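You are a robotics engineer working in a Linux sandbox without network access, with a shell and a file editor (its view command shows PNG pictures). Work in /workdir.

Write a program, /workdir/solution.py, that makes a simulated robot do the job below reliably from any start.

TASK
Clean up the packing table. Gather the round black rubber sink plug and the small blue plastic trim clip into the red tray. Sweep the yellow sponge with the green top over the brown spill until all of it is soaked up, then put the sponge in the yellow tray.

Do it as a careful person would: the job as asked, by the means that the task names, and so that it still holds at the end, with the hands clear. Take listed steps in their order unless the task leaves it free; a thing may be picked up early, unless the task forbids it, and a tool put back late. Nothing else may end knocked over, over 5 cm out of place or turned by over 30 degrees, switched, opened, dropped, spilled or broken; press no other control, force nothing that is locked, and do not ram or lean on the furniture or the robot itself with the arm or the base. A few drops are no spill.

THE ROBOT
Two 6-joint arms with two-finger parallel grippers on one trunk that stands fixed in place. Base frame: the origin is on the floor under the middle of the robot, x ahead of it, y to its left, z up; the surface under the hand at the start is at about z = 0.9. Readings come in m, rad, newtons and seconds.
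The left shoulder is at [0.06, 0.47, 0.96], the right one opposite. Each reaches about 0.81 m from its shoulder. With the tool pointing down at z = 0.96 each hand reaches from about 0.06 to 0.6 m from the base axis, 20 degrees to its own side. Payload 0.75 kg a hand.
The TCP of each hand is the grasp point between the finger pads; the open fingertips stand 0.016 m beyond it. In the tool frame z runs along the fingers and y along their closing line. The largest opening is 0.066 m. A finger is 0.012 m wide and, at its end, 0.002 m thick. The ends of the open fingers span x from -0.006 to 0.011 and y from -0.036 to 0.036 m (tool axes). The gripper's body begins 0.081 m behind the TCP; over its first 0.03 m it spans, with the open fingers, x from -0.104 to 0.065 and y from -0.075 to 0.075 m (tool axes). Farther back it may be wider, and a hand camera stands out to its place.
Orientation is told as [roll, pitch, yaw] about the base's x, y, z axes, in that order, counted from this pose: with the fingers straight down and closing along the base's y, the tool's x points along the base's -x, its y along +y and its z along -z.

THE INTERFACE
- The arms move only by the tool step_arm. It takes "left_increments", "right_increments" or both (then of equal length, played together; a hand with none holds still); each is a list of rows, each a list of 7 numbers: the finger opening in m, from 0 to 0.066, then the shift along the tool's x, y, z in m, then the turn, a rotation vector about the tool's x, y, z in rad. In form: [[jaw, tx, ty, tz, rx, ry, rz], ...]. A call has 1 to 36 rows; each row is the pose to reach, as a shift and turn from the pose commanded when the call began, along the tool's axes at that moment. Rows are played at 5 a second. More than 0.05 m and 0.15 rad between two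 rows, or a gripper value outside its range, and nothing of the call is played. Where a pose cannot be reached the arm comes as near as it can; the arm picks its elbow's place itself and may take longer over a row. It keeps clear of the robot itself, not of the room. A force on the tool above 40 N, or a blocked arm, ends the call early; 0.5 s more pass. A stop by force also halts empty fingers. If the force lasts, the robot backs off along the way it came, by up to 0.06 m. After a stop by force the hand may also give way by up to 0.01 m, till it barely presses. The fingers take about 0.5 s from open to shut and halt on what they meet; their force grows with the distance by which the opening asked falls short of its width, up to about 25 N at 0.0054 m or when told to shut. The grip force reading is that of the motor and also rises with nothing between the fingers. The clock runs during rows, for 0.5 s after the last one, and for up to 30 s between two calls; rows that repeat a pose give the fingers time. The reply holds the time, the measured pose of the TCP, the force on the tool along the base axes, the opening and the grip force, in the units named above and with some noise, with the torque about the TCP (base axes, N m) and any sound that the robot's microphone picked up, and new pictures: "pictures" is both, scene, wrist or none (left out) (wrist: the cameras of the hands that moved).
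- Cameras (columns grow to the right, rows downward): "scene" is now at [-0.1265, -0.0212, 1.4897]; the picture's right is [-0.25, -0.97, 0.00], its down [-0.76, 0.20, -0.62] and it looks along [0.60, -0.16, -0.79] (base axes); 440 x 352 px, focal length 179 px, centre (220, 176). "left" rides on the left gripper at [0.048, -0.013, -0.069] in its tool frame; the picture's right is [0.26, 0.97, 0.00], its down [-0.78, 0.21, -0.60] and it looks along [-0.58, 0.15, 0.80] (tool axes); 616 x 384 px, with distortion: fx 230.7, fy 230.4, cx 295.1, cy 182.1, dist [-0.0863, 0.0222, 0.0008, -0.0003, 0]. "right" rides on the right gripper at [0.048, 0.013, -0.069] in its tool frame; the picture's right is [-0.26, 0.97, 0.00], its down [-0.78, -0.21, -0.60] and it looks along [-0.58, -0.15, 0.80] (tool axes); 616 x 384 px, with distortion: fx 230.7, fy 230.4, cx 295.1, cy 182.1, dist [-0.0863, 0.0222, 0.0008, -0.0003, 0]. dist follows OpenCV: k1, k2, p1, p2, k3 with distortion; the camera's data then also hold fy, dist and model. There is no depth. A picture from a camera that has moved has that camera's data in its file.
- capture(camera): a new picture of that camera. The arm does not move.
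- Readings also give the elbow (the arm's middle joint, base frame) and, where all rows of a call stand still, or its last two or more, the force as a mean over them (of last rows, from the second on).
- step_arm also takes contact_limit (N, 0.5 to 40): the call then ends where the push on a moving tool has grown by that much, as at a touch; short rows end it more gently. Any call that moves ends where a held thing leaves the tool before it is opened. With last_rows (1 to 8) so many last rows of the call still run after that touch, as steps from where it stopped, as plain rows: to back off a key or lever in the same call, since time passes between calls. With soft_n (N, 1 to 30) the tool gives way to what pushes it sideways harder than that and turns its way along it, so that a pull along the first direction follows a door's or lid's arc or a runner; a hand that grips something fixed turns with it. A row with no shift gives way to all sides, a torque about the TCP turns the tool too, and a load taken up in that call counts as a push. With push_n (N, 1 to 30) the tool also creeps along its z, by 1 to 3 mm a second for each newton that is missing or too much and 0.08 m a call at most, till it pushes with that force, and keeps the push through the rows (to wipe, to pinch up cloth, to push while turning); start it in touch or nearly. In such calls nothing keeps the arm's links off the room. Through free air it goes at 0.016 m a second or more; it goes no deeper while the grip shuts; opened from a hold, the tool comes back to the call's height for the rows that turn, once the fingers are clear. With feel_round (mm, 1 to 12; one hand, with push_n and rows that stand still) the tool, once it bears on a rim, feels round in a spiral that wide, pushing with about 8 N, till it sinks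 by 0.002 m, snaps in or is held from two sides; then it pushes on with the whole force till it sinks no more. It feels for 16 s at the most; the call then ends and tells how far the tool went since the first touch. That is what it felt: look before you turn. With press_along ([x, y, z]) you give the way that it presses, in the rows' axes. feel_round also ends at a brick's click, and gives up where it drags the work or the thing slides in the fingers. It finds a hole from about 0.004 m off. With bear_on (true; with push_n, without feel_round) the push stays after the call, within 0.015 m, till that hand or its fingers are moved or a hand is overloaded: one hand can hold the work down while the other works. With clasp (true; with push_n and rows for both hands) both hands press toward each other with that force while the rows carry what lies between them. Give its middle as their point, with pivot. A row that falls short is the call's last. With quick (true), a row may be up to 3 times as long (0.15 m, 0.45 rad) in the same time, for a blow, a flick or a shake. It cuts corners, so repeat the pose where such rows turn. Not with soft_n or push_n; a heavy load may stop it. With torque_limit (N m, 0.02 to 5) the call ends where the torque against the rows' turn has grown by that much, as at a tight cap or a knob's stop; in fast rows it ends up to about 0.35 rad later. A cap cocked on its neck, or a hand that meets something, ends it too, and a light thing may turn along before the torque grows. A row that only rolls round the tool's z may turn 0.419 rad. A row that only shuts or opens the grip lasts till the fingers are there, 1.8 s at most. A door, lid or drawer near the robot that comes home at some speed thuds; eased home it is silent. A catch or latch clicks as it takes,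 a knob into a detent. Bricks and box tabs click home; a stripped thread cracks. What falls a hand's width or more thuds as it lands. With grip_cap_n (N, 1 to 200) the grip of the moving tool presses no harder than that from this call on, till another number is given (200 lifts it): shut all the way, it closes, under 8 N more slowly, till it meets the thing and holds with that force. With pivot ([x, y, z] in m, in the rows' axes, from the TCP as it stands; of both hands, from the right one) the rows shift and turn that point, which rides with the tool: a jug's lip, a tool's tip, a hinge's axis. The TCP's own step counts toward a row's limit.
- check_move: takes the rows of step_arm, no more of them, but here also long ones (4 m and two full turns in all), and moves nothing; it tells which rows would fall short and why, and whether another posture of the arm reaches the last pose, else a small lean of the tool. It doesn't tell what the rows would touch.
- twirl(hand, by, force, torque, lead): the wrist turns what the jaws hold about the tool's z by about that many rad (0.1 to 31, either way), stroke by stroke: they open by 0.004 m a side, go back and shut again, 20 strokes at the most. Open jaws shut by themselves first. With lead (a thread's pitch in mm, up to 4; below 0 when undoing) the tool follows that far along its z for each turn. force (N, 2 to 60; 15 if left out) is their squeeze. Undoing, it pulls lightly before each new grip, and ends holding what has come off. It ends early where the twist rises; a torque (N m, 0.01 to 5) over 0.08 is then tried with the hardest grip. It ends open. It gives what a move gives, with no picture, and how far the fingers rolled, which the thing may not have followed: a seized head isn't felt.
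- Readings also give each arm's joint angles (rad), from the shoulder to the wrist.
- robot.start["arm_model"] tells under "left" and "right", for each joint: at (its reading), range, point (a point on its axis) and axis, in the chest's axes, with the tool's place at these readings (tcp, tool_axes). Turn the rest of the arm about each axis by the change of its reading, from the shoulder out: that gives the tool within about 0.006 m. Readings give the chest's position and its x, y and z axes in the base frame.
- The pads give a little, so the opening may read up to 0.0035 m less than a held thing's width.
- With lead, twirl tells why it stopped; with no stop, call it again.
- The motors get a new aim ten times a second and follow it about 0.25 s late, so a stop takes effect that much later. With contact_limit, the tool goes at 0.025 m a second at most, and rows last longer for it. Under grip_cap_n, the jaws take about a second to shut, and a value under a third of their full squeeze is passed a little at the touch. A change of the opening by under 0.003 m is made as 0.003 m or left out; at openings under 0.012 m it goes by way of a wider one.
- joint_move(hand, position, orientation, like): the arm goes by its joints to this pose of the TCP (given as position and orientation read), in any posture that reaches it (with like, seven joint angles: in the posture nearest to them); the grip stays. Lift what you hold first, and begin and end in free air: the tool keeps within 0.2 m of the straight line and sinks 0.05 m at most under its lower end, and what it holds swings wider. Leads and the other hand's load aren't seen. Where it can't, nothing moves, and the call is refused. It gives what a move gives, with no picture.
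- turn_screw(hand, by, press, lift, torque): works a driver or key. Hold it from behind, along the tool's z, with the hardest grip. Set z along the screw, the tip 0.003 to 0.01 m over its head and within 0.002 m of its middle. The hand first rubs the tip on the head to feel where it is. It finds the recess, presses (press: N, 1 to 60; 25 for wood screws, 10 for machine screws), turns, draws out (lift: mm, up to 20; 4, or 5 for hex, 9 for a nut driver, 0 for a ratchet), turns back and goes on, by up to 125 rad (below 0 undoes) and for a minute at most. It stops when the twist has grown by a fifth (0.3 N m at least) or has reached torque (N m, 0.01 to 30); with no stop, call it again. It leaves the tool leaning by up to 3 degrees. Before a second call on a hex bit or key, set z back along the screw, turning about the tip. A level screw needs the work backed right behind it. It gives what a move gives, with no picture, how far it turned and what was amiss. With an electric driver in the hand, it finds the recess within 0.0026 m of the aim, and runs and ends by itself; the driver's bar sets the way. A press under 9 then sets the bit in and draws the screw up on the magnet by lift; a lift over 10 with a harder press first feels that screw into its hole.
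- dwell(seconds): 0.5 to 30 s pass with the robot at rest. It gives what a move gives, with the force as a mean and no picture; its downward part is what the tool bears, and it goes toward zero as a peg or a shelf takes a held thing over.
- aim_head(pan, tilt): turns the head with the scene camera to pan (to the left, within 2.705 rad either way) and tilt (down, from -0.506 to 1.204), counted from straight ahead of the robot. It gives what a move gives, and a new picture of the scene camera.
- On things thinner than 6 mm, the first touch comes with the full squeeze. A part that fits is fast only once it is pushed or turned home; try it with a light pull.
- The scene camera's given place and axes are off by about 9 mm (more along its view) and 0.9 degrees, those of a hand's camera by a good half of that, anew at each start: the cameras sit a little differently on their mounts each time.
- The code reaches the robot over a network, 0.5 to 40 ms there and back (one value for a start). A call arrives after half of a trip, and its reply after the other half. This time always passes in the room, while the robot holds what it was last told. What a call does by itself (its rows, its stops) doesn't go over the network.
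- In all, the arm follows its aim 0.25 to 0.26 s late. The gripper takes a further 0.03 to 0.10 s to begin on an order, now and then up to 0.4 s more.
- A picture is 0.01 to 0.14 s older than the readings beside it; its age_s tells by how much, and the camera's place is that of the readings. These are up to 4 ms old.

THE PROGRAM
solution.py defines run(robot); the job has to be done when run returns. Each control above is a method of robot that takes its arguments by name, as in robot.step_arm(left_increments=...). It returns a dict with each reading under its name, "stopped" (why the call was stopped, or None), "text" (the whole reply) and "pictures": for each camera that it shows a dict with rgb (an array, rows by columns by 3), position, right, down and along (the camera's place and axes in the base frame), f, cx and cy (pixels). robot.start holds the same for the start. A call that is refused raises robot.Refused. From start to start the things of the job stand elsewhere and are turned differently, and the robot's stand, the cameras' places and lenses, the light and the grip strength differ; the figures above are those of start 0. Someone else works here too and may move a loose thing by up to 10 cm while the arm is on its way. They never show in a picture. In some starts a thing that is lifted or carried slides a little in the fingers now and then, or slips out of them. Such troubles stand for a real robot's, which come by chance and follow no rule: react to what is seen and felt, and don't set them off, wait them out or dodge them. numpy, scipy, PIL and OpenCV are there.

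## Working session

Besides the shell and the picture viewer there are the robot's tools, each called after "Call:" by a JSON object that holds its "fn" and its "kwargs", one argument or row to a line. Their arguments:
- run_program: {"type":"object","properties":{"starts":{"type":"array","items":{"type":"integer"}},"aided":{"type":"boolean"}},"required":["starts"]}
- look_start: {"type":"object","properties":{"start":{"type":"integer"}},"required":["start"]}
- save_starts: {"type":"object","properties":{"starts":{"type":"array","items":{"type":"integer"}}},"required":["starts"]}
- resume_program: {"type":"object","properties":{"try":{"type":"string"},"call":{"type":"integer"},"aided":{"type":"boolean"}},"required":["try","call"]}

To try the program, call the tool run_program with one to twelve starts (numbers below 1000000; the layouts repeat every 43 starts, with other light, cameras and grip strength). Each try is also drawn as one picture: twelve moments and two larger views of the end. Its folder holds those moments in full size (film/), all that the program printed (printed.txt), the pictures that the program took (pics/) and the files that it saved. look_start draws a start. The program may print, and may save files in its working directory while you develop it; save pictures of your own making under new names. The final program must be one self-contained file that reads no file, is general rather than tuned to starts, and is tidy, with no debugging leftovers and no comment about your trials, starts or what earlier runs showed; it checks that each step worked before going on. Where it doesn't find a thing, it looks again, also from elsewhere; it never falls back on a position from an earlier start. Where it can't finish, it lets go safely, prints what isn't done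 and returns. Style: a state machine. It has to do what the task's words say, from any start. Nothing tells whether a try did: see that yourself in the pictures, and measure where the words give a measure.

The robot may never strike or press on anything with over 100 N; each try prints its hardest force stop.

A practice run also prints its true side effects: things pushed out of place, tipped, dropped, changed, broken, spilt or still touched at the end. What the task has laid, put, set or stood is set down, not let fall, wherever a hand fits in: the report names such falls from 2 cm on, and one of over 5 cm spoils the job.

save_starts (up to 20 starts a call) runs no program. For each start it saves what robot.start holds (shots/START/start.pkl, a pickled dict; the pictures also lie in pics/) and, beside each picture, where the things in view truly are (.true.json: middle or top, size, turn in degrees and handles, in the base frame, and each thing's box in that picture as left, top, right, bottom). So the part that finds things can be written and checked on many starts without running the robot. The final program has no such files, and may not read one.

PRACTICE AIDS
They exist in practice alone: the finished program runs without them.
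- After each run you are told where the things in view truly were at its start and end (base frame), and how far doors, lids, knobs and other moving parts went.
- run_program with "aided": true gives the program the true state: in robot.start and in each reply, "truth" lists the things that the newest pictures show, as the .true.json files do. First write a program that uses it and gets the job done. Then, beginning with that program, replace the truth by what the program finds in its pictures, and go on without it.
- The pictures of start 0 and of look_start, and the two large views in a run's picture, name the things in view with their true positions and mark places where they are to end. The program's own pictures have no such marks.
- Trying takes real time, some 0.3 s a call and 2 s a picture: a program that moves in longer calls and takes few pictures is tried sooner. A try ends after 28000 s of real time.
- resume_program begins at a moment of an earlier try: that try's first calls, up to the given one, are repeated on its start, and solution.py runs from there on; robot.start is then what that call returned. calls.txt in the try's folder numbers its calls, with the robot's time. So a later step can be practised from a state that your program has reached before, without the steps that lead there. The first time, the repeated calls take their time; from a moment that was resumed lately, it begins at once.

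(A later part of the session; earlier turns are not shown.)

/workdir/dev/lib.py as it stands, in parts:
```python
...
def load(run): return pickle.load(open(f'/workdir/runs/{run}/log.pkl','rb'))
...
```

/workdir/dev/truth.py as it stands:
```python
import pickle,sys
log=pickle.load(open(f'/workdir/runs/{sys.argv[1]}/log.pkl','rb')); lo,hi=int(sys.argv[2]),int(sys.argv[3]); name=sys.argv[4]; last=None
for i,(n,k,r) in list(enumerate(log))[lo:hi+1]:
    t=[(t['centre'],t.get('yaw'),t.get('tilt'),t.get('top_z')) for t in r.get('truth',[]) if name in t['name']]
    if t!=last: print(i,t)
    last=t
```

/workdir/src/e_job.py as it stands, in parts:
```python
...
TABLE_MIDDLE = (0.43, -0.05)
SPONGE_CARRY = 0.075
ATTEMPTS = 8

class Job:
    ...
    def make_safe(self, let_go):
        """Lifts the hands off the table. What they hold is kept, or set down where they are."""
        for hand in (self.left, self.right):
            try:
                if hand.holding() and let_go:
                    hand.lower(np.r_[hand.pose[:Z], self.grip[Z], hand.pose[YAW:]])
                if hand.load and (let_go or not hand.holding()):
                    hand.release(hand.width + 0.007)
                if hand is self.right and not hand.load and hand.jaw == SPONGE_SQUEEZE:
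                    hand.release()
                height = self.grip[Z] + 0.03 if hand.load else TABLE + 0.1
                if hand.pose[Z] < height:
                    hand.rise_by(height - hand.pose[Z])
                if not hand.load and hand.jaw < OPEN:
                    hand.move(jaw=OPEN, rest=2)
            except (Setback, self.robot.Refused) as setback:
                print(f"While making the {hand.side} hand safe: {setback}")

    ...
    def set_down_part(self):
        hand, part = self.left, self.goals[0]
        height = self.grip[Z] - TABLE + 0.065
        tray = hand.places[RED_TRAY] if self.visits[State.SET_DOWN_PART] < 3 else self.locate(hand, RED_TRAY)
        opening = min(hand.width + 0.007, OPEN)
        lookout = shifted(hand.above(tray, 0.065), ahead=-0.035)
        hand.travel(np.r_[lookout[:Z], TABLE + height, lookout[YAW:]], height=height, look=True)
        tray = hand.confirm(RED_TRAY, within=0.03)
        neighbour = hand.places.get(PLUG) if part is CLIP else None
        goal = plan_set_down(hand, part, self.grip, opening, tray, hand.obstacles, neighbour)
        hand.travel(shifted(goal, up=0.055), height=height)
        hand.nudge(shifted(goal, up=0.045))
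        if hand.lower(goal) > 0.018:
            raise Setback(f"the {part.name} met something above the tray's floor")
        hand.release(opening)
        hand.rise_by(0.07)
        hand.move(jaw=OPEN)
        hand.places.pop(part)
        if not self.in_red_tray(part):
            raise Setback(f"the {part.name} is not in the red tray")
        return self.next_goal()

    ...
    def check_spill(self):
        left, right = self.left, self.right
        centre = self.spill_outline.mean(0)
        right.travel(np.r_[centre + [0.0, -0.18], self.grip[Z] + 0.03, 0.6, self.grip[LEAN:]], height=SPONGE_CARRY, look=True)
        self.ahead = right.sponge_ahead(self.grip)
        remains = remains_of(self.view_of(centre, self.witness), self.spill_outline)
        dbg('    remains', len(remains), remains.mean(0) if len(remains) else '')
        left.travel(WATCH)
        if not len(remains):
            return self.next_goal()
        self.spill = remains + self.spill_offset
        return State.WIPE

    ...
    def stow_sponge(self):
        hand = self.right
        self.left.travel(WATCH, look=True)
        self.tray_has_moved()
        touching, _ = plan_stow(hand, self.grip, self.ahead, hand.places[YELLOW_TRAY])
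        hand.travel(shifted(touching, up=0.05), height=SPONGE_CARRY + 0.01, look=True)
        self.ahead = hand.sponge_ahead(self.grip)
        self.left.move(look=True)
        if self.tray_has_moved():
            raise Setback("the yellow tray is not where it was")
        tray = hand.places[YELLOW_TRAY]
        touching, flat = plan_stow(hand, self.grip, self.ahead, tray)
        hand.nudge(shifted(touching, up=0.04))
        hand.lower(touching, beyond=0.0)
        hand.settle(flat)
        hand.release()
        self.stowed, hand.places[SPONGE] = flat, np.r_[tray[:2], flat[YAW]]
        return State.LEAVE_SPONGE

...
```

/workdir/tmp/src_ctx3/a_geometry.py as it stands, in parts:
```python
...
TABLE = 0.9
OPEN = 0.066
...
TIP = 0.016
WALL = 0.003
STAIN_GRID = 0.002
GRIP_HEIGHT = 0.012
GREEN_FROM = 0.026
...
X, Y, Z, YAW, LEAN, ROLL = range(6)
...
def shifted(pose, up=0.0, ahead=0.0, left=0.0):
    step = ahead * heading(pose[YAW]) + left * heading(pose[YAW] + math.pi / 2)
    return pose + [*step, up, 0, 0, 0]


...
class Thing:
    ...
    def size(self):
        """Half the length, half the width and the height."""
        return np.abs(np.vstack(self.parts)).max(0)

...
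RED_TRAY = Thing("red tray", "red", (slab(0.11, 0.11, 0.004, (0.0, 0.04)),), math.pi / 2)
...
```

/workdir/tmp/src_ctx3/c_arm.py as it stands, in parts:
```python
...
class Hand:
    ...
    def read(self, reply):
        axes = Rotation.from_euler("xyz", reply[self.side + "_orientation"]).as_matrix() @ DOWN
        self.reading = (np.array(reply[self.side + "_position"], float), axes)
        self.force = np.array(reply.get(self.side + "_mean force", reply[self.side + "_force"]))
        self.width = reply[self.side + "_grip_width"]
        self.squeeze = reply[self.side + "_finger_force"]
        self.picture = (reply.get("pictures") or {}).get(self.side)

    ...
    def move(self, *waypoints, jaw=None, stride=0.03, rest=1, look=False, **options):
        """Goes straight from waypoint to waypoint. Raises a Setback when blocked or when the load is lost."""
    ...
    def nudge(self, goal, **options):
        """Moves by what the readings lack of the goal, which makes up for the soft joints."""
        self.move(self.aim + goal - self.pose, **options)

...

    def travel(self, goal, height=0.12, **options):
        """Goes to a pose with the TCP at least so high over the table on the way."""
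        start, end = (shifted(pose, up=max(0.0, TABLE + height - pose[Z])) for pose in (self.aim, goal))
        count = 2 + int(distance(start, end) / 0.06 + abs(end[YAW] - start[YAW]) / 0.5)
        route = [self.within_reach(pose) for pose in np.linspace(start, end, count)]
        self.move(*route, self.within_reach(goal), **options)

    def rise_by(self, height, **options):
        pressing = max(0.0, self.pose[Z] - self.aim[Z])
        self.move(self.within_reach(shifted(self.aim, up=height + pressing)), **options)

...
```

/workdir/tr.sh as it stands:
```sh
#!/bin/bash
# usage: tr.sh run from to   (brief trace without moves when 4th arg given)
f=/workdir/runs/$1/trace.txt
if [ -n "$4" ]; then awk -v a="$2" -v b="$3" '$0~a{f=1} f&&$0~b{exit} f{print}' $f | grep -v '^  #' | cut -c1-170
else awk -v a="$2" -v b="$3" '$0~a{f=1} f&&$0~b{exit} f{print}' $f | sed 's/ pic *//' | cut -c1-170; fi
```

Call:
{"fn": "run_program", "kwargs": {
  "starts": [0,12,14,15,16,17],
  "aided": true
}}

```text
start 0: the program ran to its end; ended at 262 s after 150 calls; force stops 0; side effects: none; picture: runs/029_start0/film.png
truly, at the start (base frame, m): parts tray middle [0.317, 0.02, 0.92], turned 177.0 degrees; sink plug middle [0.507, 0.098, 0.91], turned 132.0 degrees; sponge middle [0.404, -0.312, 0.916]; parts tray middle [0.637, -0.13, 0.915], turned -99.0 degrees; brake pad box middle [0.38, -0.45, 0.937], turned -86.0 degrees
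truly, at the end (base frame, m): parts tray middle [0.321, 0.022, 0.92], turned 180.0 degrees; sink plug middle [0.327, 0.042, 0.914], turned 83.0 degrees; sponge middle [0.639, -0.135, 0.92]; parts tray middle [0.637, -0.13, 0.915], turned -99.0 degrees; brake pad box middle [0.38, -0.45, 0.937], turned -86.0 degrees; fuel filter box middle [0.38, -0.63, 0.97], turned -98.0 degrees
truly, parts that move: top packing table drawer slides from 0 (shut) to 336 (open) mm: 0 at the start, 0 to 0 on the way, 0 at the end; scanner clear key slides from 0 (shut) to 4 (open) mm: -0 at the start, -0 to -0 on the way, -0 at the end; second packing table drawer slides from 0 (shut) to 336 (open) mm: 0 at the start, 0 to 0 on the way, 0 at the end
The job is done.

start 12: the program ran to its end; ended at 230 s after 129 calls; force stops 0; side effects: none; picture: runs/029_start12/film.png
truly, at the start (base frame, m): trim clip middle [0.317, 0.248, 0.909], turned 75.0 degrees; parts tray middle [0.392, 0.039, 0.92], turned 125.0 degrees; sink plug middle [0.571, 0.037, 0.91], turned -6.0 degrees; sponge middle [0.368, -0.282, 0.916]; parts tray middle [0.597, -0.106, 0.915], turned 66.0 degrees; brake pad box middle [0.38, -0.45, 0.937], turned -86.0 degrees
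truly, at the end (base frame, m): trim clip middle [0.371, 0.054, 0.913], turned 141.0 degrees; parts tray middle [0.393, 0.039, 0.92], turned 126.0 degrees; sink plug middle [0.398, 0.023, 0.914], turned -3.0 degrees; sponge middle [0.6, -0.102, 0.92]; parts tray middle [0.597, -0.106, 0.915], turned 66.0 degrees; brake pad box middle [0.38, -0.45, 0.937], turned -86.0 degrees; fuel filter box middle [0.38, -0.63, 0.97], turned -98.0 degrees
truly, parts that move: top packing table drawer slides from 0 (shut) to 336 (open) mm: 0 at the start, 0 to 0 on the way, 0 at the end; second packing table drawer slides from 0 (shut) to 336 (open) mm: 0 at the start, 0 to 0 on the way, 0 at the end
The job is done.

start 14: the program ran to its end; ended at 248 s after 133 calls; force stops 0; side effects: scrap tray was pushed out of place; picture: runs/029_start14/film.png
truly, at the start (base frame, m): parts tray middle [0.445, 0.023, 0.92], turned 80.0 degrees; sink plug middle [0.572, 0.09, 0.91], turned -57.0 degrees; sponge middle [0.426, -0.33, 0.916]; parts tray middle [0.646, -0.164, 0.915], turned 27.0 degrees; brake pad box middle [0.43, -0.5, 0.937], turned -86.0 degrees
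truly, at the end (base frame, m): trim clip middle [0.378, -0.022, 0.913], turned 104.0 degrees; parts tray middle [0.382, -0.039, 0.92], turned 99.0 degrees; sink plug middle [0.401, -0.05, 0.914], turned -17.0 degrees; sponge middle [0.65, -0.161, 0.92]; parts tray middle [0.646, -0.164, 0.915], turned 27.0 degrees; brake pad box middle [0.43, -0.5, 0.937], turned -86.0 degrees; fuel filter box middle [0.43, -0.68, 0.97], turned -98.0 degrees
truly, parts that move: top packing table drawer slides from 0 (shut) to 336 (open) mm: 0 at the start, 0 to 0 on the way, 0 at the end; second packing table drawer slides from 0 (shut) to 336 (open) mm: 0 at the start, 0 to 0 on the way, 0 at the end
SET_DOWN_PART: the red tray is not where it was
SET_DOWN_PART: the red tray is not where it was
The job is done.

start 15: the program ran to its end; ended at 241 s after 133 calls; force stops 0; side effects: none; picture: runs/029_start15/film.png
truly, at the start (base frame, m): trim clip middle [0.352, 0.018, 0.909], turned -74.0 degrees; parts tray middle [0.465, 0.015, 0.92], turned 74.0 degrees; sink plug middle [0.545, 0.186, 0.91], turned 14.0 degrees; sponge middle [0.41, -0.262, 0.916]; parts tray middle [0.603, -0.182, 0.915], turned 117.0 degrees; brake pad box middle [0.38, -0.45, 0.937], turned -86.0 degrees
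truly, at the end (base frame, m): trim clip middle [0.461, 0.01, 0.913], turned -22.0 degrees; parts tray middle [0.47, 0.009, 0.92], turned 73.0 degrees; sink plug middle [0.49, -0.021, 0.914], turned -21.0 degrees; sponge middle [0.607, -0.18, 0.92]; parts tray middle [0.603, -0.182, 0.915], turned 117.0 degrees; brake pad box middle [0.38, -0.45, 0.937], turned -86.0 degrees; fuel filter box middle [0.38, -0.63, 0.97], turned -98.0 degrees
truly, parts that move: top packing table drawer slides from 0 (shut) to 336 (open) mm: 0 at the start, 0 to 0 on the way, 0 at the end; second packing table drawer slides from 0 (shut) to 336 (open) mm: 0 at the start, 0 to 0 on the way, 0 at the end
The job is done.

start 16: the program ran to its end; ended at 230 s after 126 calls; force stops 0; side effects: none; picture: runs/029_start16/film.png
truly, at the start (base frame, m): parts tray middle [0.378, 0.027, 0.92], turned 19.0 degrees; sink plug middle [0.563, 0.264, 0.91], turned -112.0 degrees; sponge middle [0.345, -0.261, 0.916]; parts tray middle [0.617, -0.16, 0.915], turned 160.0 degrees; brake pad box middle [0.38, -0.45, 0.937], turned -86.0 degrees
truly, at the end (base frame, m): trim clip middle [0.39, 0.006, 0.913], turned 134.0 degrees; parts tray middle [0.375, 0.025, 0.92], turned 18.0 degrees; sink plug middle [0.369, 0.048, 0.914], turned -158.0 degrees; sponge middle [0.62, -0.157, 0.92]; parts tray middle [0.617, -0.16, 0.915], turned 160.0 degrees; brake pad box middle [0.38, -0.45, 0.937], turned -86.0 degrees; fuel filter box middle [0.38, -0.63, 0.97], turned -98.0 degrees
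truly, parts that move: top packing table drawer slides from 0 (shut) to 336 (open) mm: 0 at the start, 0 to 0 on the way, 0 at the end; second packing table drawer slides from 0 (shut) to 336 (open) mm: 0 at the start, 0 to 0 on the way, 0 at the end
The job is done.

start 17: the program ran to its end; ended at 229 s after 125 calls; force stops 0; side effects: none; picture: runs/029_start17/film.png
truly, at the start (base frame, m): trim clip middle [0.336, 0.311, 0.909], turned -5.0 degrees; parts tray middle [0.451, 0.25, 0.92], turned -137.0 degrees; sink plug middle [0.627, 0.201, 0.91], turned -107.0 degrees; sponge middle [0.353, -0.188, 0.916]; parts tray middle [0.544, -0.135, 0.915], turned -25.0 degrees; brake pad box middle [0.38, -0.35, 0.937], turned -86.0 degrees
truly, at the end (base frame, m): trim clip middle [0.428, 0.258, 0.913], turned -43.0 degrees; parts tray middle [0.448, 0.246, 0.92], turned -137.0 degrees; sink plug middle [0.465, 0.237, 0.914], turned -129.0 degrees; sponge middle [0.545, -0.133, 0.92]; parts tray middle [0.544, -0.135, 0.915], turned -25.0 degrees; fuel filter box middle [0.38, -0.53, 0.97], turned -98.0 degrees; brake pad box middle [0.38, -0.35, 0.937], turned -86.0 degrees; parts tray middle [0.37, -0.75, 0.93], turned -90.0 degrees
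truly, parts that move: top packing table drawer slides from 0 (shut) to 336 (open) mm: 0 at the start, 0 to 0 on the way, 0 at the end; second packing table drawer slides from 0 (shut) to 336 (open) mm: 0 at the start, 0 to 0 on the way, 0 at the end; scanner clear key slides from 0 (shut) to 4 (open) mm: -0 at the start, -0 to -0 on the way, -0 at the end
The job is done.
```

```bash
cd /workdir; python3 dev/sum.py 029; python3 dev/truth.py 029_start14 0 70 'parts tray' | cut -c1-60; ./tr.sh 029_start14 'STATE SET_DOWN' 'STATE FIND_TRAY' | grep -v 'choose\|calib' | cut -c1-150 | head -60
```

```text
029_start0 fpdfpdYMFUFPWCSLHLF. Fmax 32 low [5, 3, 2, 4, -1, -1] slides 11 ahead [6, 4, 4] rem ['0'] intray ['[-0.0012  0.0078]'] tilt ['2.9', '0.6', '20.9', '2.1', '3.0', '2.2'] watch [[-1, 0]]
029_start12 fpdfpdYMFPWCSLF. Fmax 31 low [4, -3, 6, 4, 1] slides 11 ahead [3, 3, 3] rem ['0'] intray ['[0.0043 0.0006]'] tilt ['2.0', '0.9', '1.1', '1.3'] watch [[0, 0], [0, 1]]
029_start14 fpdddfpdYMFPWCSLF. Fmax 37 low [3, 3, 5, 0, -1] slides 12 ahead [6, 4, 5] rem ['0'] intray ['[0.0034 0.002 ]'] tilt ['2.8', '1.6', '1.9', '1.3'] watch [[-1, 0]]
029_start15 fpdfpdYMFPWCSLF. Fmax 29 low [4, 2, 2, 0, -2] slides 10 ahead [5, 4, 4] rem ['0'] intray ['[ 0.0018 -0.0004]'] tilt ['2.1', '1.5', '1.5', '0.8'] watch [[0, -2], [-4, 4]]
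029_start16 fpdfpdYMFPWCSLF. Fmax 33 low [6, 4, 7, 4, -2] slides 10 ahead [8, 8, 8] rem ['0'] intray ['[0.0046 0.0013]'] tilt ['3.0', '2.1', '2.3', '2.1'] watch [[-1, 1]]
029_start17 fpdfpdYMFPWCSLF. Fmax 31 low [3, -2, 4, 4, 1] slides 11 ahead [3, 3, 4] rem ['0'] intray ['[-0.0044  0.0051]'] tilt ['2.9', '1.3', '1.1', '2.4'] watch [[0, -1], [1, 0]]
0 [([0.445, 0.023, 0.92], 80.0, 0, None), ([0.646, -0.164, 0
17 [([0.393, -0.012, 0.92], 91.0, 0, None), ([0.646, -0.164,
18 [([0.382, -0.04, 0.92], 98.0, 0, None), ([0.646, -0.164, 
27 [([0.384, -0.041, 0.92], 98.0, 0, None), ([0.646, -0.164,
28 [([0.386, -0.042, 0.92], 98.0, 0, None), ([0.646, -0.164,
29 [([0.387, -0.042, 0.92], 98.0, 0, None), ([0.646, -0.164,
32 [([0.386, -0.041, 0.92], 98.0, 0, None), ([0.646, -0.164,
60 [([0.383, -0.042, 0.92], 98.0, 0, None), ([0.646, -0.164,
61 [([0.382, -0.04, 0.92], 98.0, 0, None), ([0.646, -0.164, 
STATE SET_DOWN_PART
  #17 l t=35.0 n=17 p=[0.4193, 0.072, 0.9536] o=[0.005, -0.141, -0.845] F=[-0.72, 1.82, -7.25] w=0.0439 ff=10.9
    fit red tray [ 0.3989 -0.0055 -1.5502] err [0.1 3.3] -0.0066 match 0.28 misfit 0.17 shown 0.63 belied 0.02
    see red tray [ 0.3989 -0.0055 -1.5502] twist [-1.   1.7 -0. ] rise -0.0000
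SETBACK the red tray is not where it was
STATE SET_DOWN_PART
  #18 l t=36.6 n=5 p=[0.3672, 0.0412, 0.9582] o=[0.044, -0.108, -0.955] F=[4.63, -6.03, -4.71] w=0.0439 ff=10.9
    fit red tray [ 0.389  -0.0371  1.6821] err [-1.6 -0.8] 0.0056 match 0.43 misfit 0.10 shown 0.50 belied 0.02
    see red tray [ 0.389  -0.0371  1.6821] twist [-2.5  0.9 -0.1] rise 0.0055
SETBACK the red tray is not where it was
STATE SET_DOWN_PART
  #19 l t=38.7 n=7 p=[0.3547, 0.019, 1.044] o=[0.052, -0.195, -1.004] F=[0.83, -0.12, -7.83] w=0.0439 ff=10.4
    fit red tray [ 0.3916 -0.0322  1.7076] err [ 2.1 -0.3] 0.001 match 0.66 misfit 0.26 shown 0.70 belied 0.01
    see red tray [ 0.3916 -0.0322  1.7076] twist [-0.5  0.6 -0.1] rise 0.0066
  #20 l t=40.7 n=7 p=[0.3602, 0.0179, 0.9752] o=[0.028, -0.206, -0.993] F=[1.92, -4.05, 5.33] w=0.0439 ff=10.7
    fit red tray [ 0.3915 -0.0333  0.0846] err [-0.6 -0.8] -0.0001 match 0.41 misfit 0.09 shown 0.55 belied 0.05
    see red tray [ 0.3915 -0.0333  0.0846] twist [-1.  -0.2 -0.1] rise 0.0065
  #21 l t=43.4 n=8 p=[0.4066, -0.0396, 0.9644] o=[0.019, -0.401, -0.709] F=[-9.0, 17.4, -2.6] w=0.0439 ff=10.7
  #22 l t=44.3 n=2 p=[0.4042, -0.044, 0.9634] o=[0.012, -0.395, -0.705] F=[-13.8, 24.2, -5.7] w=0.0439 ff=11.0
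  #23 l t=45.4 n=3 p=[0.4035, -0.0447, 0.9569] o=[0.01, -0.389, -0.703] F=[0.04, 0.51, 4.03] w=0.0439 ff=11.0
  #24 l t=46.5 n=3 p=[0.4034, -0.0444, 0.9484] o=[0.012, -0.388, -0.703] F=[2.29, -3.8, 5.91] w=0.0439 ff=10.2
  #25 l t=47.7 n=3 p=[0.4036, -0.0445, 0.9376] o=[0.012, -0.388, -0.707] F=[2.4, -3.35, 5.76] w=0.0439 ff=10.9
  #26 l t=48.8 n=3 p=[0.4035, -0.0442, 0.9276] o=[0.008, -0.382, -0.705] F=[2.44, -4.35, 5.96] w=0.0439 ff=11.2
  #27 l t=49.9 n=3 p=[0.4041, -0.0449, 0.9256] o=[0.009, -0.387, -0.707] F=[2.43, -4.61, 7.75] w=0.0439 ff=10.5
  #28 l t=51.0 n=3 p=[0.4048, -0.0447, 0.922] o=[0.014, -0.389, -0.705] F=[0.66, -1.96, 7.61] w=0.0439 ff=11.1
  #29 l t=52.2 n=3 p=[0.4056, -0.0452, 0.9212] o=[0.014, -0.396, -0.705] F=[4.7, -9.25, 11.93] w=0.0439 ff=10.9
  #30 l t=53.1 n=2 p=[0.4057, -0.0453, 0.9212] o=[0.016, -0.396, -0.707] F=[-3.6, 3.6, 5.1] w=0.0439 ff=10.8
    lowered, off [ 0.0016 -0.0015  0.0027 -0.0024  0.0108  0.0038]
  #31 l t=54.4 n=3 p=[0.406, -0.0445, 0.9198] o=[0.019, -0.396, -0.71] F=[6.53, -11.78, 10.58] w=0.051 ff=0.0
  #32 l t=55.7 n=4 p=[0.4051, -0.0427, 0.9584] o=[0.014, -0.405, -0.707] F=[-0.7, 1.9, -9.1] w=0.051 ff=0.1
  #33 l t=56.9 n=1 p=[0.4053, -0.0431, 0.9584] o=[0.014, -0.408, -0.707] F=[7.55, -12.52, 5.01] w=0.0659 ff=0.1
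  #34 l t=59.2 n=9 p=[0.357, 0.0188, 1.049] o=[0.021, -0.223, -0.993] F=[13.65, -22.38, 6.79] w=0.0659 ff=0.1
    fit red tray [ 0.3951 -0.0414  0.1407] err [-2.8  0.7] -0.0002 match 0.92 misfit 0.34 shown 0.91 belied 0.01
    see red tray [ 0.3951 -0.0414  0.1407] twist [-3.8  0.5 -0. ] rise 0.0063
    in tray sink plug [(array([ 0.4159, -0.054 ,  0.    ]), 0.94)]
STATE FIND_PART
  #35 l t=60.7 n=4 p=[0.3574, 0.0195, 1.0482] o=[0.056, -0.222, -1.007] F=[10.78, -16.01, 5.02] w=0.0659 ff=0.0
    fit red tray [ 0.3956 -0.0412  0.1422] err [0.1 0. ] -0.0001 match 0.93 misfit 0.29 shown 0.90 belied 0.01
    see red tray [ 0.3956 -0.0412  0.1422] twist [-3.7  0.5 -0. ] rise 0.0062
    in tray trim clip []
  #36 l t=64.4 n=15 p=[0.3025, 0.1141, 1.0793] o=[0.101, -0.003, -0.007] F=[10.74, -18.47, 6.75] w=0.0659 ff=0.0
  #37 l t=66.8 n=9 p=[0.2717, 0.2846, 1.0885] o=[0.087, 0.0, -0.002] F=[8.29, -9.03, 6.5] w=0.0659 ff=0.0
  #38 l t=69.2 n=9 p=[0.4397, 0.2995, 1.0915] o=[0.075, -0.007, -0.004] F=[-14.2, 6.7, -9.28] w=0.0659 ff=0.0
  #39 l t=71.9 n=11 p=[0.4634, 0.1472, 1.0344] o=[0.07, -0.052, -0.682] F=[-17.47, 15.58, -9.53] w=0.0659 ff=0.1
    fit trim clip [0.489  0.13   8.1792] err [-0.2 -0.2] 0.0034 match 0.74 misfit 0.41 shown 0.80 belied 0.13
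    see trim clip [0.489  0.13   8.1792] twist [-3.9  0.3 -0.1] rise 0.0096
STATE PICK_PART
  #40 l t=74.6 n=9 p=[0.489, 0.13, 0.9851] o=[0.104, -0.037, -1.248] F=[3.7, -3.6, 6.5] w=0.0659 ff=0.0
    fit trim clip [0.485  0.1295 1.8874] err [0.5 0.2] -0.0015 match 0.84 misfit 0.60 shown 0.84 belied 0.14
    see trim clip [0.485  0.1295 1.8874] twist [-3.4  0.5 -0. ] rise 0.0081
  #41 l t=76.5 n=5 p=[0.4869, 0.1304, 0.9459] o=[0.033, 0.07, -1.255] F=[5.4, -4.2, 6.3] w=0.0659 ff=0.1
    fit trim clip [0.4851 0.1304 1.8768] err [0.1 0. ] -0.0033 match 0.84 misfit 0.70 shown 0.82 belied 0.07
    see trim clip [0.4851 0.1304 1.8768] twist [-3.3  0.5 -0. ] rise 0.0048
  #42 l t=78.7 n=1 p=[0.4859, 0.1303, 0.9421] o=[0.028, 0.07, -1.257] F=[-1.47, 0.85, 2.22] w=0.0428 ff=0.0
  #43 l t=79.8 n=3 p=[0.4849, 0.1303, 0.9243] o=[0.023, 0.066, -1.253] F=[13.73, -12.34, 4.0] w=0.0428 ff=0.0
  #44 l t=80.9 n=3 p=[0.4847, 0.1311, 0.9162] o=[0.026, 0.054, -1.251] F=[17.71, -15.15, 7.5] w=0.043 ff=0.7
  #45 l t=82.0 n=3 p=[0.4846, 0.1312, 0.9163] o=[0.029, 0.049, -1.252] F=[16.91, -14.11, 9.29] w=0.043 ff=0.6
  #46 l t=83.0 n=2 p=[0.4845, 0.1312, 0.9163] o=[0.029, 0.047, -1.252] F=[14.6, -12.8, 8.9] w=0.043 ff=1.1
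    lowered, off [-0.0006  0.0008  0.0051  0.0009  0.0042  0.0021]
  #47 l t=85.3 n=3 p=[0.4852, 0.1307, 0.9164] o=[0.031, 0.043, -1.251] F=[-0.62, 0.17, 0.88] w=0.0204 ff=13.1{'grip_cap_n': 15}  
```

```bash
cd /workdir; ./tr.sh 029_start14 'STATE PICK_PART' 'STATE SET_DOWN' | cut -c1-150; cat > dev/sag.py <<'E'
import pickle,sys,glob,re,numpy as np
from scipy.spatial.transform import Rotation as Ro
DOWN=np.diag([-1.,1,-1])
np.set_printoptions(precision=3,suppress=True,linewidth=200)
for d in sorted(glob.glob(f'/workdir/runs/{sys.argv[1]}_start*')):
    log=pickle.load(open(d+'/log.pkl','rb')); t=open(d+'/trace.txt').read().splitlines()
    st={}; state=None
    for l in t:
        if l.startswith('STATE'): state=l.split()[1]; first=True
        m=re.match(r'  #(\d+) ',l)
        if m: st[int(m[1])]=(state,first); first=False
    S={s:(np.array(log[0][2][s+'_position']),Ro.from_euler('xyz',log[0][2][s+'_orientation']).as_matrix()@DOWN) for s in('left','right')}
    out=[]
    for i,(n,k,r) in enumerate(log):
        for s in S:
            if s+'_increments' in k:
                row=np.array(k[s+'_increments'][-1]); p,A=S[s]; S[s]=(p+A@row[1:4],A@Ro.from_rotvec(row[4:]).as_matrix())
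                if r['stopped'] or 'out of reach' in r['text']: S[s]=(np.array(r[s+'_position']),Ro.from_euler('xyz',r[s+'_orientation']).as_matrix()@DOWN)
                if st[i]==('SET_DOWN_PART',True): out.append('#%d cmd %.3f got %.3f'%(i,S[s][0][2],r[s+'_position'][2]))
    print(d[-11:],out)
E
python3 dev/sag.py 029; python3 dev/sag.py 018
```

```text
STATE PICK_PART
    choose: slack 0.0299 room 0.0144 cost 0.0082
  #6 l t=18.6 n=13 p=[0.5718, 0.1467, 0.9713] o=[0.0, -0.593, -1.38] F=[4.7, -2.0, 6.5] w=0.066 ff=0.1
    calibrate left 4 [ 0.0009 -0.0034  0.0014] 0.0012
    fit sink plug [0.5721 0.0824 0.1109] err [-0.9 -0.3] -0.0012 match 0.95 misfit 0.48 shown 0.96 belied 0.04
    see sink plug [0.5721 0.0824 0.1109] twist [-4.5 -1.6 -0. ] rise 0.0057
    choose: slack 0.0300 room 0.0071 cost 0.0085
  #7 l t=20.1 n=4 p=[0.567, 0.1197, 0.9346] o=[-0.021, -0.595, -1.386] F=[-19.1, 10.1, -0.6] w=0.066 ff=0.0
    calibrate left 5 [ 0.0007 -0.0036  0.0014] 0.0011
    fit sink plug [0.5707 0.0917 0.0651] err [ 3.4 -0. ] 0.0008 match 0.88 misfit 0.88 shown 0.97 belied 0.03
    see sink plug [0.5707 0.0917 0.0651] twist [-1.1 -1.6 -0.1] rise 0.0065
  #8 l t=21.0 n=1 p=[0.5671, 0.1195, 0.9347] o=[-0.021, -0.597, -1.386] F=[-18.19, 9.42, -0.6] w=0.066 ff=0.1
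  #9 l t=22.1 n=3 p=[0.5699, 0.099, 0.9238] o=[-0.031, -0.669, -1.376] F=[-19.65, 10.72, -0.42] w=0.066 ff=0.1
  #10 l t=23.3 n=3 p=[0.5711, 0.0964, 0.9194] o=[-0.025, -0.687, -1.378] F=[3.86, -0.99, 5.45] w=0.066 ff=0.0
  #11 l t=24.4 n=3 p=[0.5693, 0.0975, 0.9139] o=[-0.024, -0.681, -1.388] F=[4.35, -1.73, 5.41] w=0.066 ff=0.1
  #12 l t=25.5 n=3 p=[0.5698, 0.0975, 0.9124] o=[-0.023, -0.683, -1.389] F=[5.06, -1.36, 7.88] w=0.066 ff=0.0
  #13 l t=26.6 n=3 p=[0.5698, 0.0975, 0.9122] o=[-0.023, -0.689, -1.389] F=[11.51, -2.45, 13.46] w=0.066 ff=0.1
  #14 l t=27.6 n=2 p=[0.5699, 0.0975, 0.9123] o=[-0.023, -0.689, -1.389] F=[-1.5, 3.3, 8.5] w=0.0659 ff=0.1
    lowered, off [ 0.0003 -0.0009  0.0027 -0.0121  0.012   0.0082]
  #15 l t=30.1 n=3 p=[0.5705, 0.0973, 0.9123] o=[-0.023, -0.691, -1.384] F=[3.14, 0.43, 8.81] w=0.0437 ff=13.0{'grip_cap_n': 15}  
  #16 l t=31.0 n=2 p=[0.5706, 0.0973, 0.9121] o=[-0.023, -0.69, -1.382] F=[-3.5, 2.2, 2.8] w=0.0438 ff=9.7{'grip_cap_n': 10}  
/029_start0 ['#16 cmd 0.982 got 0.961', '#44 cmd 0.981 got 0.974']
029_start12 ['#16 cmd 0.990 got 0.975', '#46 cmd 0.983 got 0.984']
029_start14 ['#17 cmd 0.977 got 0.954', '#18 cmd 0.984 got 0.958', '#19 cmd 1.073 got 1.044', '#49 cmd 0.981 got 0.956']
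029_start15 ['#18 cmd 0.982 got 0.965', '#48 cmd 0.983 got 0.968']
029_start16 ['#16 cmd 0.982 got 0.960', '#43 cmd 0.982 got 0.958']
029_start17 ['#17 cmd 0.982 got 0.972', '#47 cmd 0.982 got 0.983']
/018_start0 ['#16 cmd 0.982 got 0.960', '#49 cmd 0.981 got 0.974']
018_start10 ['#17 cmd 0.982 got 0.970', '#45 cmd 0.982 got 0.983']
018_start11 ['#17 cmd 0.984 got 0.968', '#45 cmd 0.979 got 0.963']
018_start12 ['#17 cmd 0.989 got 0.976', '#47 cmd 0.983 got 0.984']
018_start13 ['#24 cmd 0.982 got 0.975', '#55 cmd 0.983 got 0.986']
/018_start7 ['#18 cmd 0.982 got 0.967', '#48 cmd 0.981 got 0.983']
```

```bash
cd /workdir; grep -l slipped runs/*/printed.txt; ls runs/029_start14; grep -c "held thing" runs/*/trace.txt | grep -v ':0' | tr '\n' ' '; python3 - <<'E'
import pickle,numpy as np
log=pickle.load(open('/workdir/runs/029_start14/log.pkl','rb'))
for i in (16,17,18,19,20,21): print(i,log[i][2]['left_joint angles'],log[i][2]['left_position'],log[i][2]['left_orientation'])
print(log[17][2]['text'][:900])
E
```

```text
runs/014_start0/printed.txt
runs/015_start7/printed.txt
runs/015_start9/printed.txt
calls.txt
film
film.png
log.pkl
pics
printed.txt
solution.py
trace.txt
runs/011_start3/trace.txt:1 runs/012_start0/trace.txt:2 runs/012_start3/trace.txt:1 runs/014_start0/trace.txt:2 runs/014_start1/trace.txt:1 runs/014_start4/trace.txt:1 runs/015_start6/trace.txt:1 runs/015_start7/trace.txt:4 runs/015_start9/trace.txt:1 runs/016_start6/trace.txt:1 runs/016_start7/trace.txt:2 runs/016_start8/trace.txt:1 runs/017_start6/trace.txt:10 runs/017_start7/trace.txt:10 runs/018_start0/trace.txt:1 runs/018_start10/trace.txt:1 runs/018_start13/trace.txt:3 runs/018_start7/trace.txt:1 runs/021_start10/trace.txt:9 runs/021_start13/trace.txt:4 runs/021_start7/trace.txt:8 runs/022_start0/trace.txt:7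 runs/022_start10/trace.txt:7 runs/022_start11/trace.txt:1 runs/022_start12/trace.txt:10 runs/022_start13/trace.txt:6 runs/022_start7/trace.txt:5 runs/027_start10/trace.txt:1 runs/027_start12/trace.txt:1 runs/027_start7/trace.txt:1 runs/028_start10/trace.txt:9 runs/028_start12/trace.txt:7 runs/028_start7/trace.txt:12 runs/029_start0/trace.txt:2 runs/029_start12/trace.txt:2 runs/029_start14/trace.txt:1 runs/029_start15/trace.txt:1 16 [0.466, 0.796, 0.0, 0.979, 0.649, 1.026, -1.173] [0.5706, 0.0973, 0.9121] [-0.023, -0.69, -1.382]
17 [0.838, 0.56, 0.0, 1.115, -0.003, 1.326, -0.005] [0.4193, 0.072, 0.9536] [0.005, -0.141, -0.845]
18 [0.967, 0.55, 0.0, 1.117, -0.045, 1.37, 0.019] [0.3672, 0.0412, 0.9582] [0.044, -0.108, -0.955]
19 [1.012, 0.536, 0.0, 0.859, -0.054, 1.552, 0.009] [0.3547, 0.019, 1.044] [0.052, -0.195, -1.004]
20 [0.995, 0.527, 0.0, 1.107, -0.03, 1.302, 0.009] [0.3602, 0.0179, 0.9752] [0.028, -0.206, -0.993]
21 [1.018, 0.719, 0.0, 0.845, -0.147, 1.203, 0.339] [0.4066, -0.0396, 0.9644] [0.019, -0.401, -0.709]
t: 35.0
left_position: [0.4193, 0.072, 0.9536]
left_orientation: [0.005, -0.141, -0.845]
left_force: [-0.6, 1.3, -6.8]
left_mean force: [-0.72, 1.82, -7.25]
left_torque: [-0.29, -0.12, -0.02]
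left_grip_width: 0.0439
left_finger_force: 10.9
left_joint angles: [0.838, 0.56, 0.0, 1.115, -0.003, 1.326, -0.005]
left_elbow: [0.1999, 0.3139, 1.1829]
right_position: [0.2201, -0.4708, 1.1374]
right_orientation: [0.01, -0.007, 0.498]
right_force: [3.2, 0.6, 1.6]
right_mean force: [3.61, 0.17, 1.51]
right_torque: [0.01, -0.03, -0.01]
right_grip_width: 0.066
right_finger_force: 0.0
right_joint angles: [-0.021, -0.613, 0.0, 1.854, 0.014, 1.901, -0.515]
right_elbow: [-0.0639, -0.4671, 1.24]
left joints allow a turn about the tool's z of: [2.967, -2.967]
chest position: [0.0002, 0.0, 0.9599]
chest axes: [[1.0, 0.0, 0.0], [0.0, 1.0, 0.0], [0.0, 0.0, 1.0]]
head pan, tilt: [0.0, 0.801]
```

```bash
cd /workdir; for r in 014_start0 015_start7 015_start9; do echo $r; cat runs/$r/printed.txt | head -5; grep -B4 -m1 slipped runs/$r/trace.txt | cut -c1-210; done; python3 - <<'E'
import glob,re,pickle,numpy as np
seen=set()
for d in sorted(glob.glob('/workdir/runs/0[12][5689]_start*'),reverse=True):
    t=open(d+'/trace.txt').read(); s=d.split('start')[1]
    m=re.findall(r'spill right \[(.*?)\] \[(.*?)\]',t)
    if not m or s in seen: continue
    seen.add(s); log=pickle.load(open(d+'/log.pkl','rb')); T={x['name']:x['centre'][:2] for x in log[0][2]['truth']}
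    print(s,'spill',m[0],'sponge',T.get('sponge'),'carton',T.get('brake pad box'))
E
```

```text
014_start0
SET_DOWN_PART: the trim clip slipped out of the fingers
The job is done.
    choose: slack 0.0300 room 0.0068 cost -0.0154
  #42 l t=75.6 n=9 p=[0.3269, 0.0422, 0.9744] o=[0.009, 0.035, -1.623] F=[1.7, -3.3, 7.0] w=0.0194 ff=25.2 pic   
  #43 l t=76.5 n=2 p=[0.3278, 0.0432, 0.9641] o=[0.0, 0.028, -1.63] F=[1.9, -6.3, 6.0] w=0.0194 ff=25.2 pic   
  #44 l t=78.0 n=3 p=[0.3271, 0.0434, 0.9518] o=[-0.002, 0.023, -1.63] F=[4.16, -8.1, 4.84] w=0.0 ff=13.3 pic  stopped in row 3 (left hand): the held thing left the tool; the commanded pose is now the measured 
SETBACK the trim clip slipped out of the fingers
015_start7
SET_DOWN_PART: the trim clip slipped out of the fingers
FIND_PART: the trim clip is nowhere to be seen
FIND_PART: the trim clip is nowhere to be seen
FIND_PART: the trim clip is nowhere to be seen
FIND_PART: the trim clip is nowhere to be seen
    lowered, off [-0.0001 -0.0007  0.0019 -0.0005 -0.0003 -0.0006]
  #45 l t=73.8 n=3 p=[0.3768, 0.2007, 0.9167] o=[-0.042, 0.009, 0.56] F=[-2.85, 2.69, 8.67] w=0.0201 ff=25.1 pic   
STATE SET_DOWN_PART
  #46 l t=76.9 n=20 p=[0.4105, 0.144, 0.9836] o=[-0.039, -0.129, -0.098] F=[6.5, -5.4, 3.7] w=0.0 ff=20.1 pic  stopped in row 11 (left hand): the held thing left the tool; the commanded pose is now the measured
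SETBACK the trim clip slipped out of the fingers
015_start9
SET_DOWN_PART: the sink plug slipped out of the fingers
The job is done.
    fit red tray [0.5117 0.044  0.583 ] err [ 0.  -0.4] -0.0001 match 0.42 misfit 0.08 shown 0.52 belied 0.02
    see red tray [0.5117 0.044  0.583 ] twist [-0.5  0.8 -0. ] rise 0.0030
    choose: slack 0.0298 room 0.0010 cost -0.0102
  #17 l t=35.8 n=12 p=[0.493, 0.0721, 0.9843] o=[0.014, -0.396, -0.552] F=[-3.1, 2.2, -2.6] w=0.0 ff=20.5 pic  stopped in row 5 (left hand): the held thing left the tool; the commanded pose is now the measured 
SETBACK the sink plug slipped out of the fingers
17 spill ('0.3639 0.0009', '0.076 0.098') sponge [0.353, -0.188] carton [0.38, -0.35]
16 spill (' 0.3684 -0.1097', '0.064 0.078') sponge [0.345, -0.261] carton [0.38, -0.45]
15 spill (' 0.3815 -0.1097', '0.068 0.078') sponge [0.41, -0.262] carton [0.38, -0.45]
14 spill (' 0.4201 -0.1529', '0.066 0.08 ') sponge [0.426, -0.33] carton [0.43, -0.5]
12 spill (' 0.3733 -0.1059', '0.066 0.078') sponge [0.368, -0.282] carton [0.38, -0.45]
0 spill (' 0.3793 -0.1214', '0.068 0.08 ') sponge [0.404, -0.312] carton [0.38, -0.45]
7 spill (' 0.3769 -0.101 ', '0.074 0.096') sponge [0.349, -0.264] carton [0.38, -0.45]
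13 spill (' 0.37  -0.102', '0.076 0.098') sponge [0.424, -0.292] carton [0.38, -0.45]
11 spill (' 0.4232 -0.0489', '0.066 0.078') sponge [0.403, -0.212] carton [0.43, -0.4]
10 spill (' 0.4211 -0.0044', '0.068 0.08 ') sponge [0.409, -0.198] carton [0.43, -0.35]
8 spill (' 0.4282 -0.0596', '0.066 0.08 ') sponge [0.413, -0.248] carton [0.43, -0.4]
6 spill (' 0.3692 -0.0082', '0.074 0.094') sponge [0.388, -0.161] carton [0.38, -0.35]
9 spill (' 0.4701 -0.11  ', '0.064 0.076') sponge [0.496, -0.244] carton [0.48, -0.45]
5 spill (' 0.3781 -0.0588', '0.068 0.08 ') sponge [0.302, -0.181] carton [0.38, -0.4]
1 spill (' 0.4249 -0.054 ', '0.078 0.098') sponge [0.421, -0.244] carton [0.43, -0.4]
```

```bash
cd /workdir; cat > dev/ed.py <<'E'
def sub(path,old,new):
    s=open(path).read(); assert s.count(old)==1,(path,old[:60],s.count(old)); open(path,'w').write(s.replace(old,new))
def between(path,a,b,new):
    s=open(path).read(); i=s.index(a); j=s.index(b,i) if b else len(s); open(path,'w').write(s[:i]+new+s[j:])
A='/workdir/src/a_geometry.py'; J='/workdir/src/e_job.py'; P='/workdir/src/d_planning.py'; B='/workdir/src/b_seeing.py'; C='/workdir/src/c_arm.py'
E
python3 - <<'E'
exec(open('/workdir/dev/ed.py').read())
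sub(A,"WALL = 0.003\n","WALL = 0.003\nSAG = 0.03\n")
sub(J,"SPONGE_CARRY = 0.075\n","SPONGE_CARRY = 0.07 + SAG\n")
sub(J,"height = self.grip[Z] - TABLE + 0.065\n","height = self.grip[Z] - TABLE + RED_TRAY.size[Z] + 0.02 + SAG\n")
sub(J,"""        hand.travel(shifted(goal, up=0.055), height=height)
        hand.nudge(shifted(goal, up=0.045))
""","""        hand.travel(shifted(goal, up=0.05 + SAG), height=height)
        hand.nudge(shifted(goal, up=0.05))
""")
sub(J,"""        hand.rise_by(0.07)
        hand.move(jaw=OPEN)
        hand.places.pop(part)""","""        hand.rise_by(0.05 + SAG)
        hand.move(jaw=OPEN)
        hand.places.pop(part)""")
sub(J,"np.r_[centre + [0.0, -0.18], self.grip[Z] + 0.03, 0.6, self.grip[LEAN:]]","np.r_[centre + [0.0, -0.18], TABLE + SPONGE_CARRY, 0.6, self.grip[LEAN:]]")
sub(J,"hand.travel(shifted(touching, up=0.05), height=SPONGE_CARRY + 0.01, look=True)","hand.travel(shifted(touching, up=0.035 + SAG), height=SPONGE_CARRY + 0.01, look=True)")
sub(J,"height = self.grip[Z] + 0.03 if hand.load else TABLE + 0.1","height = self.grip[Z] + 0.05 if hand.load else TABLE + 0.1")
sub(C,"def travel(self, goal, height=0.12, **options):","def travel(self, goal, height=0.1 + SAG, **options):")
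E
python3 build.py
```

```text
1276 lines
```

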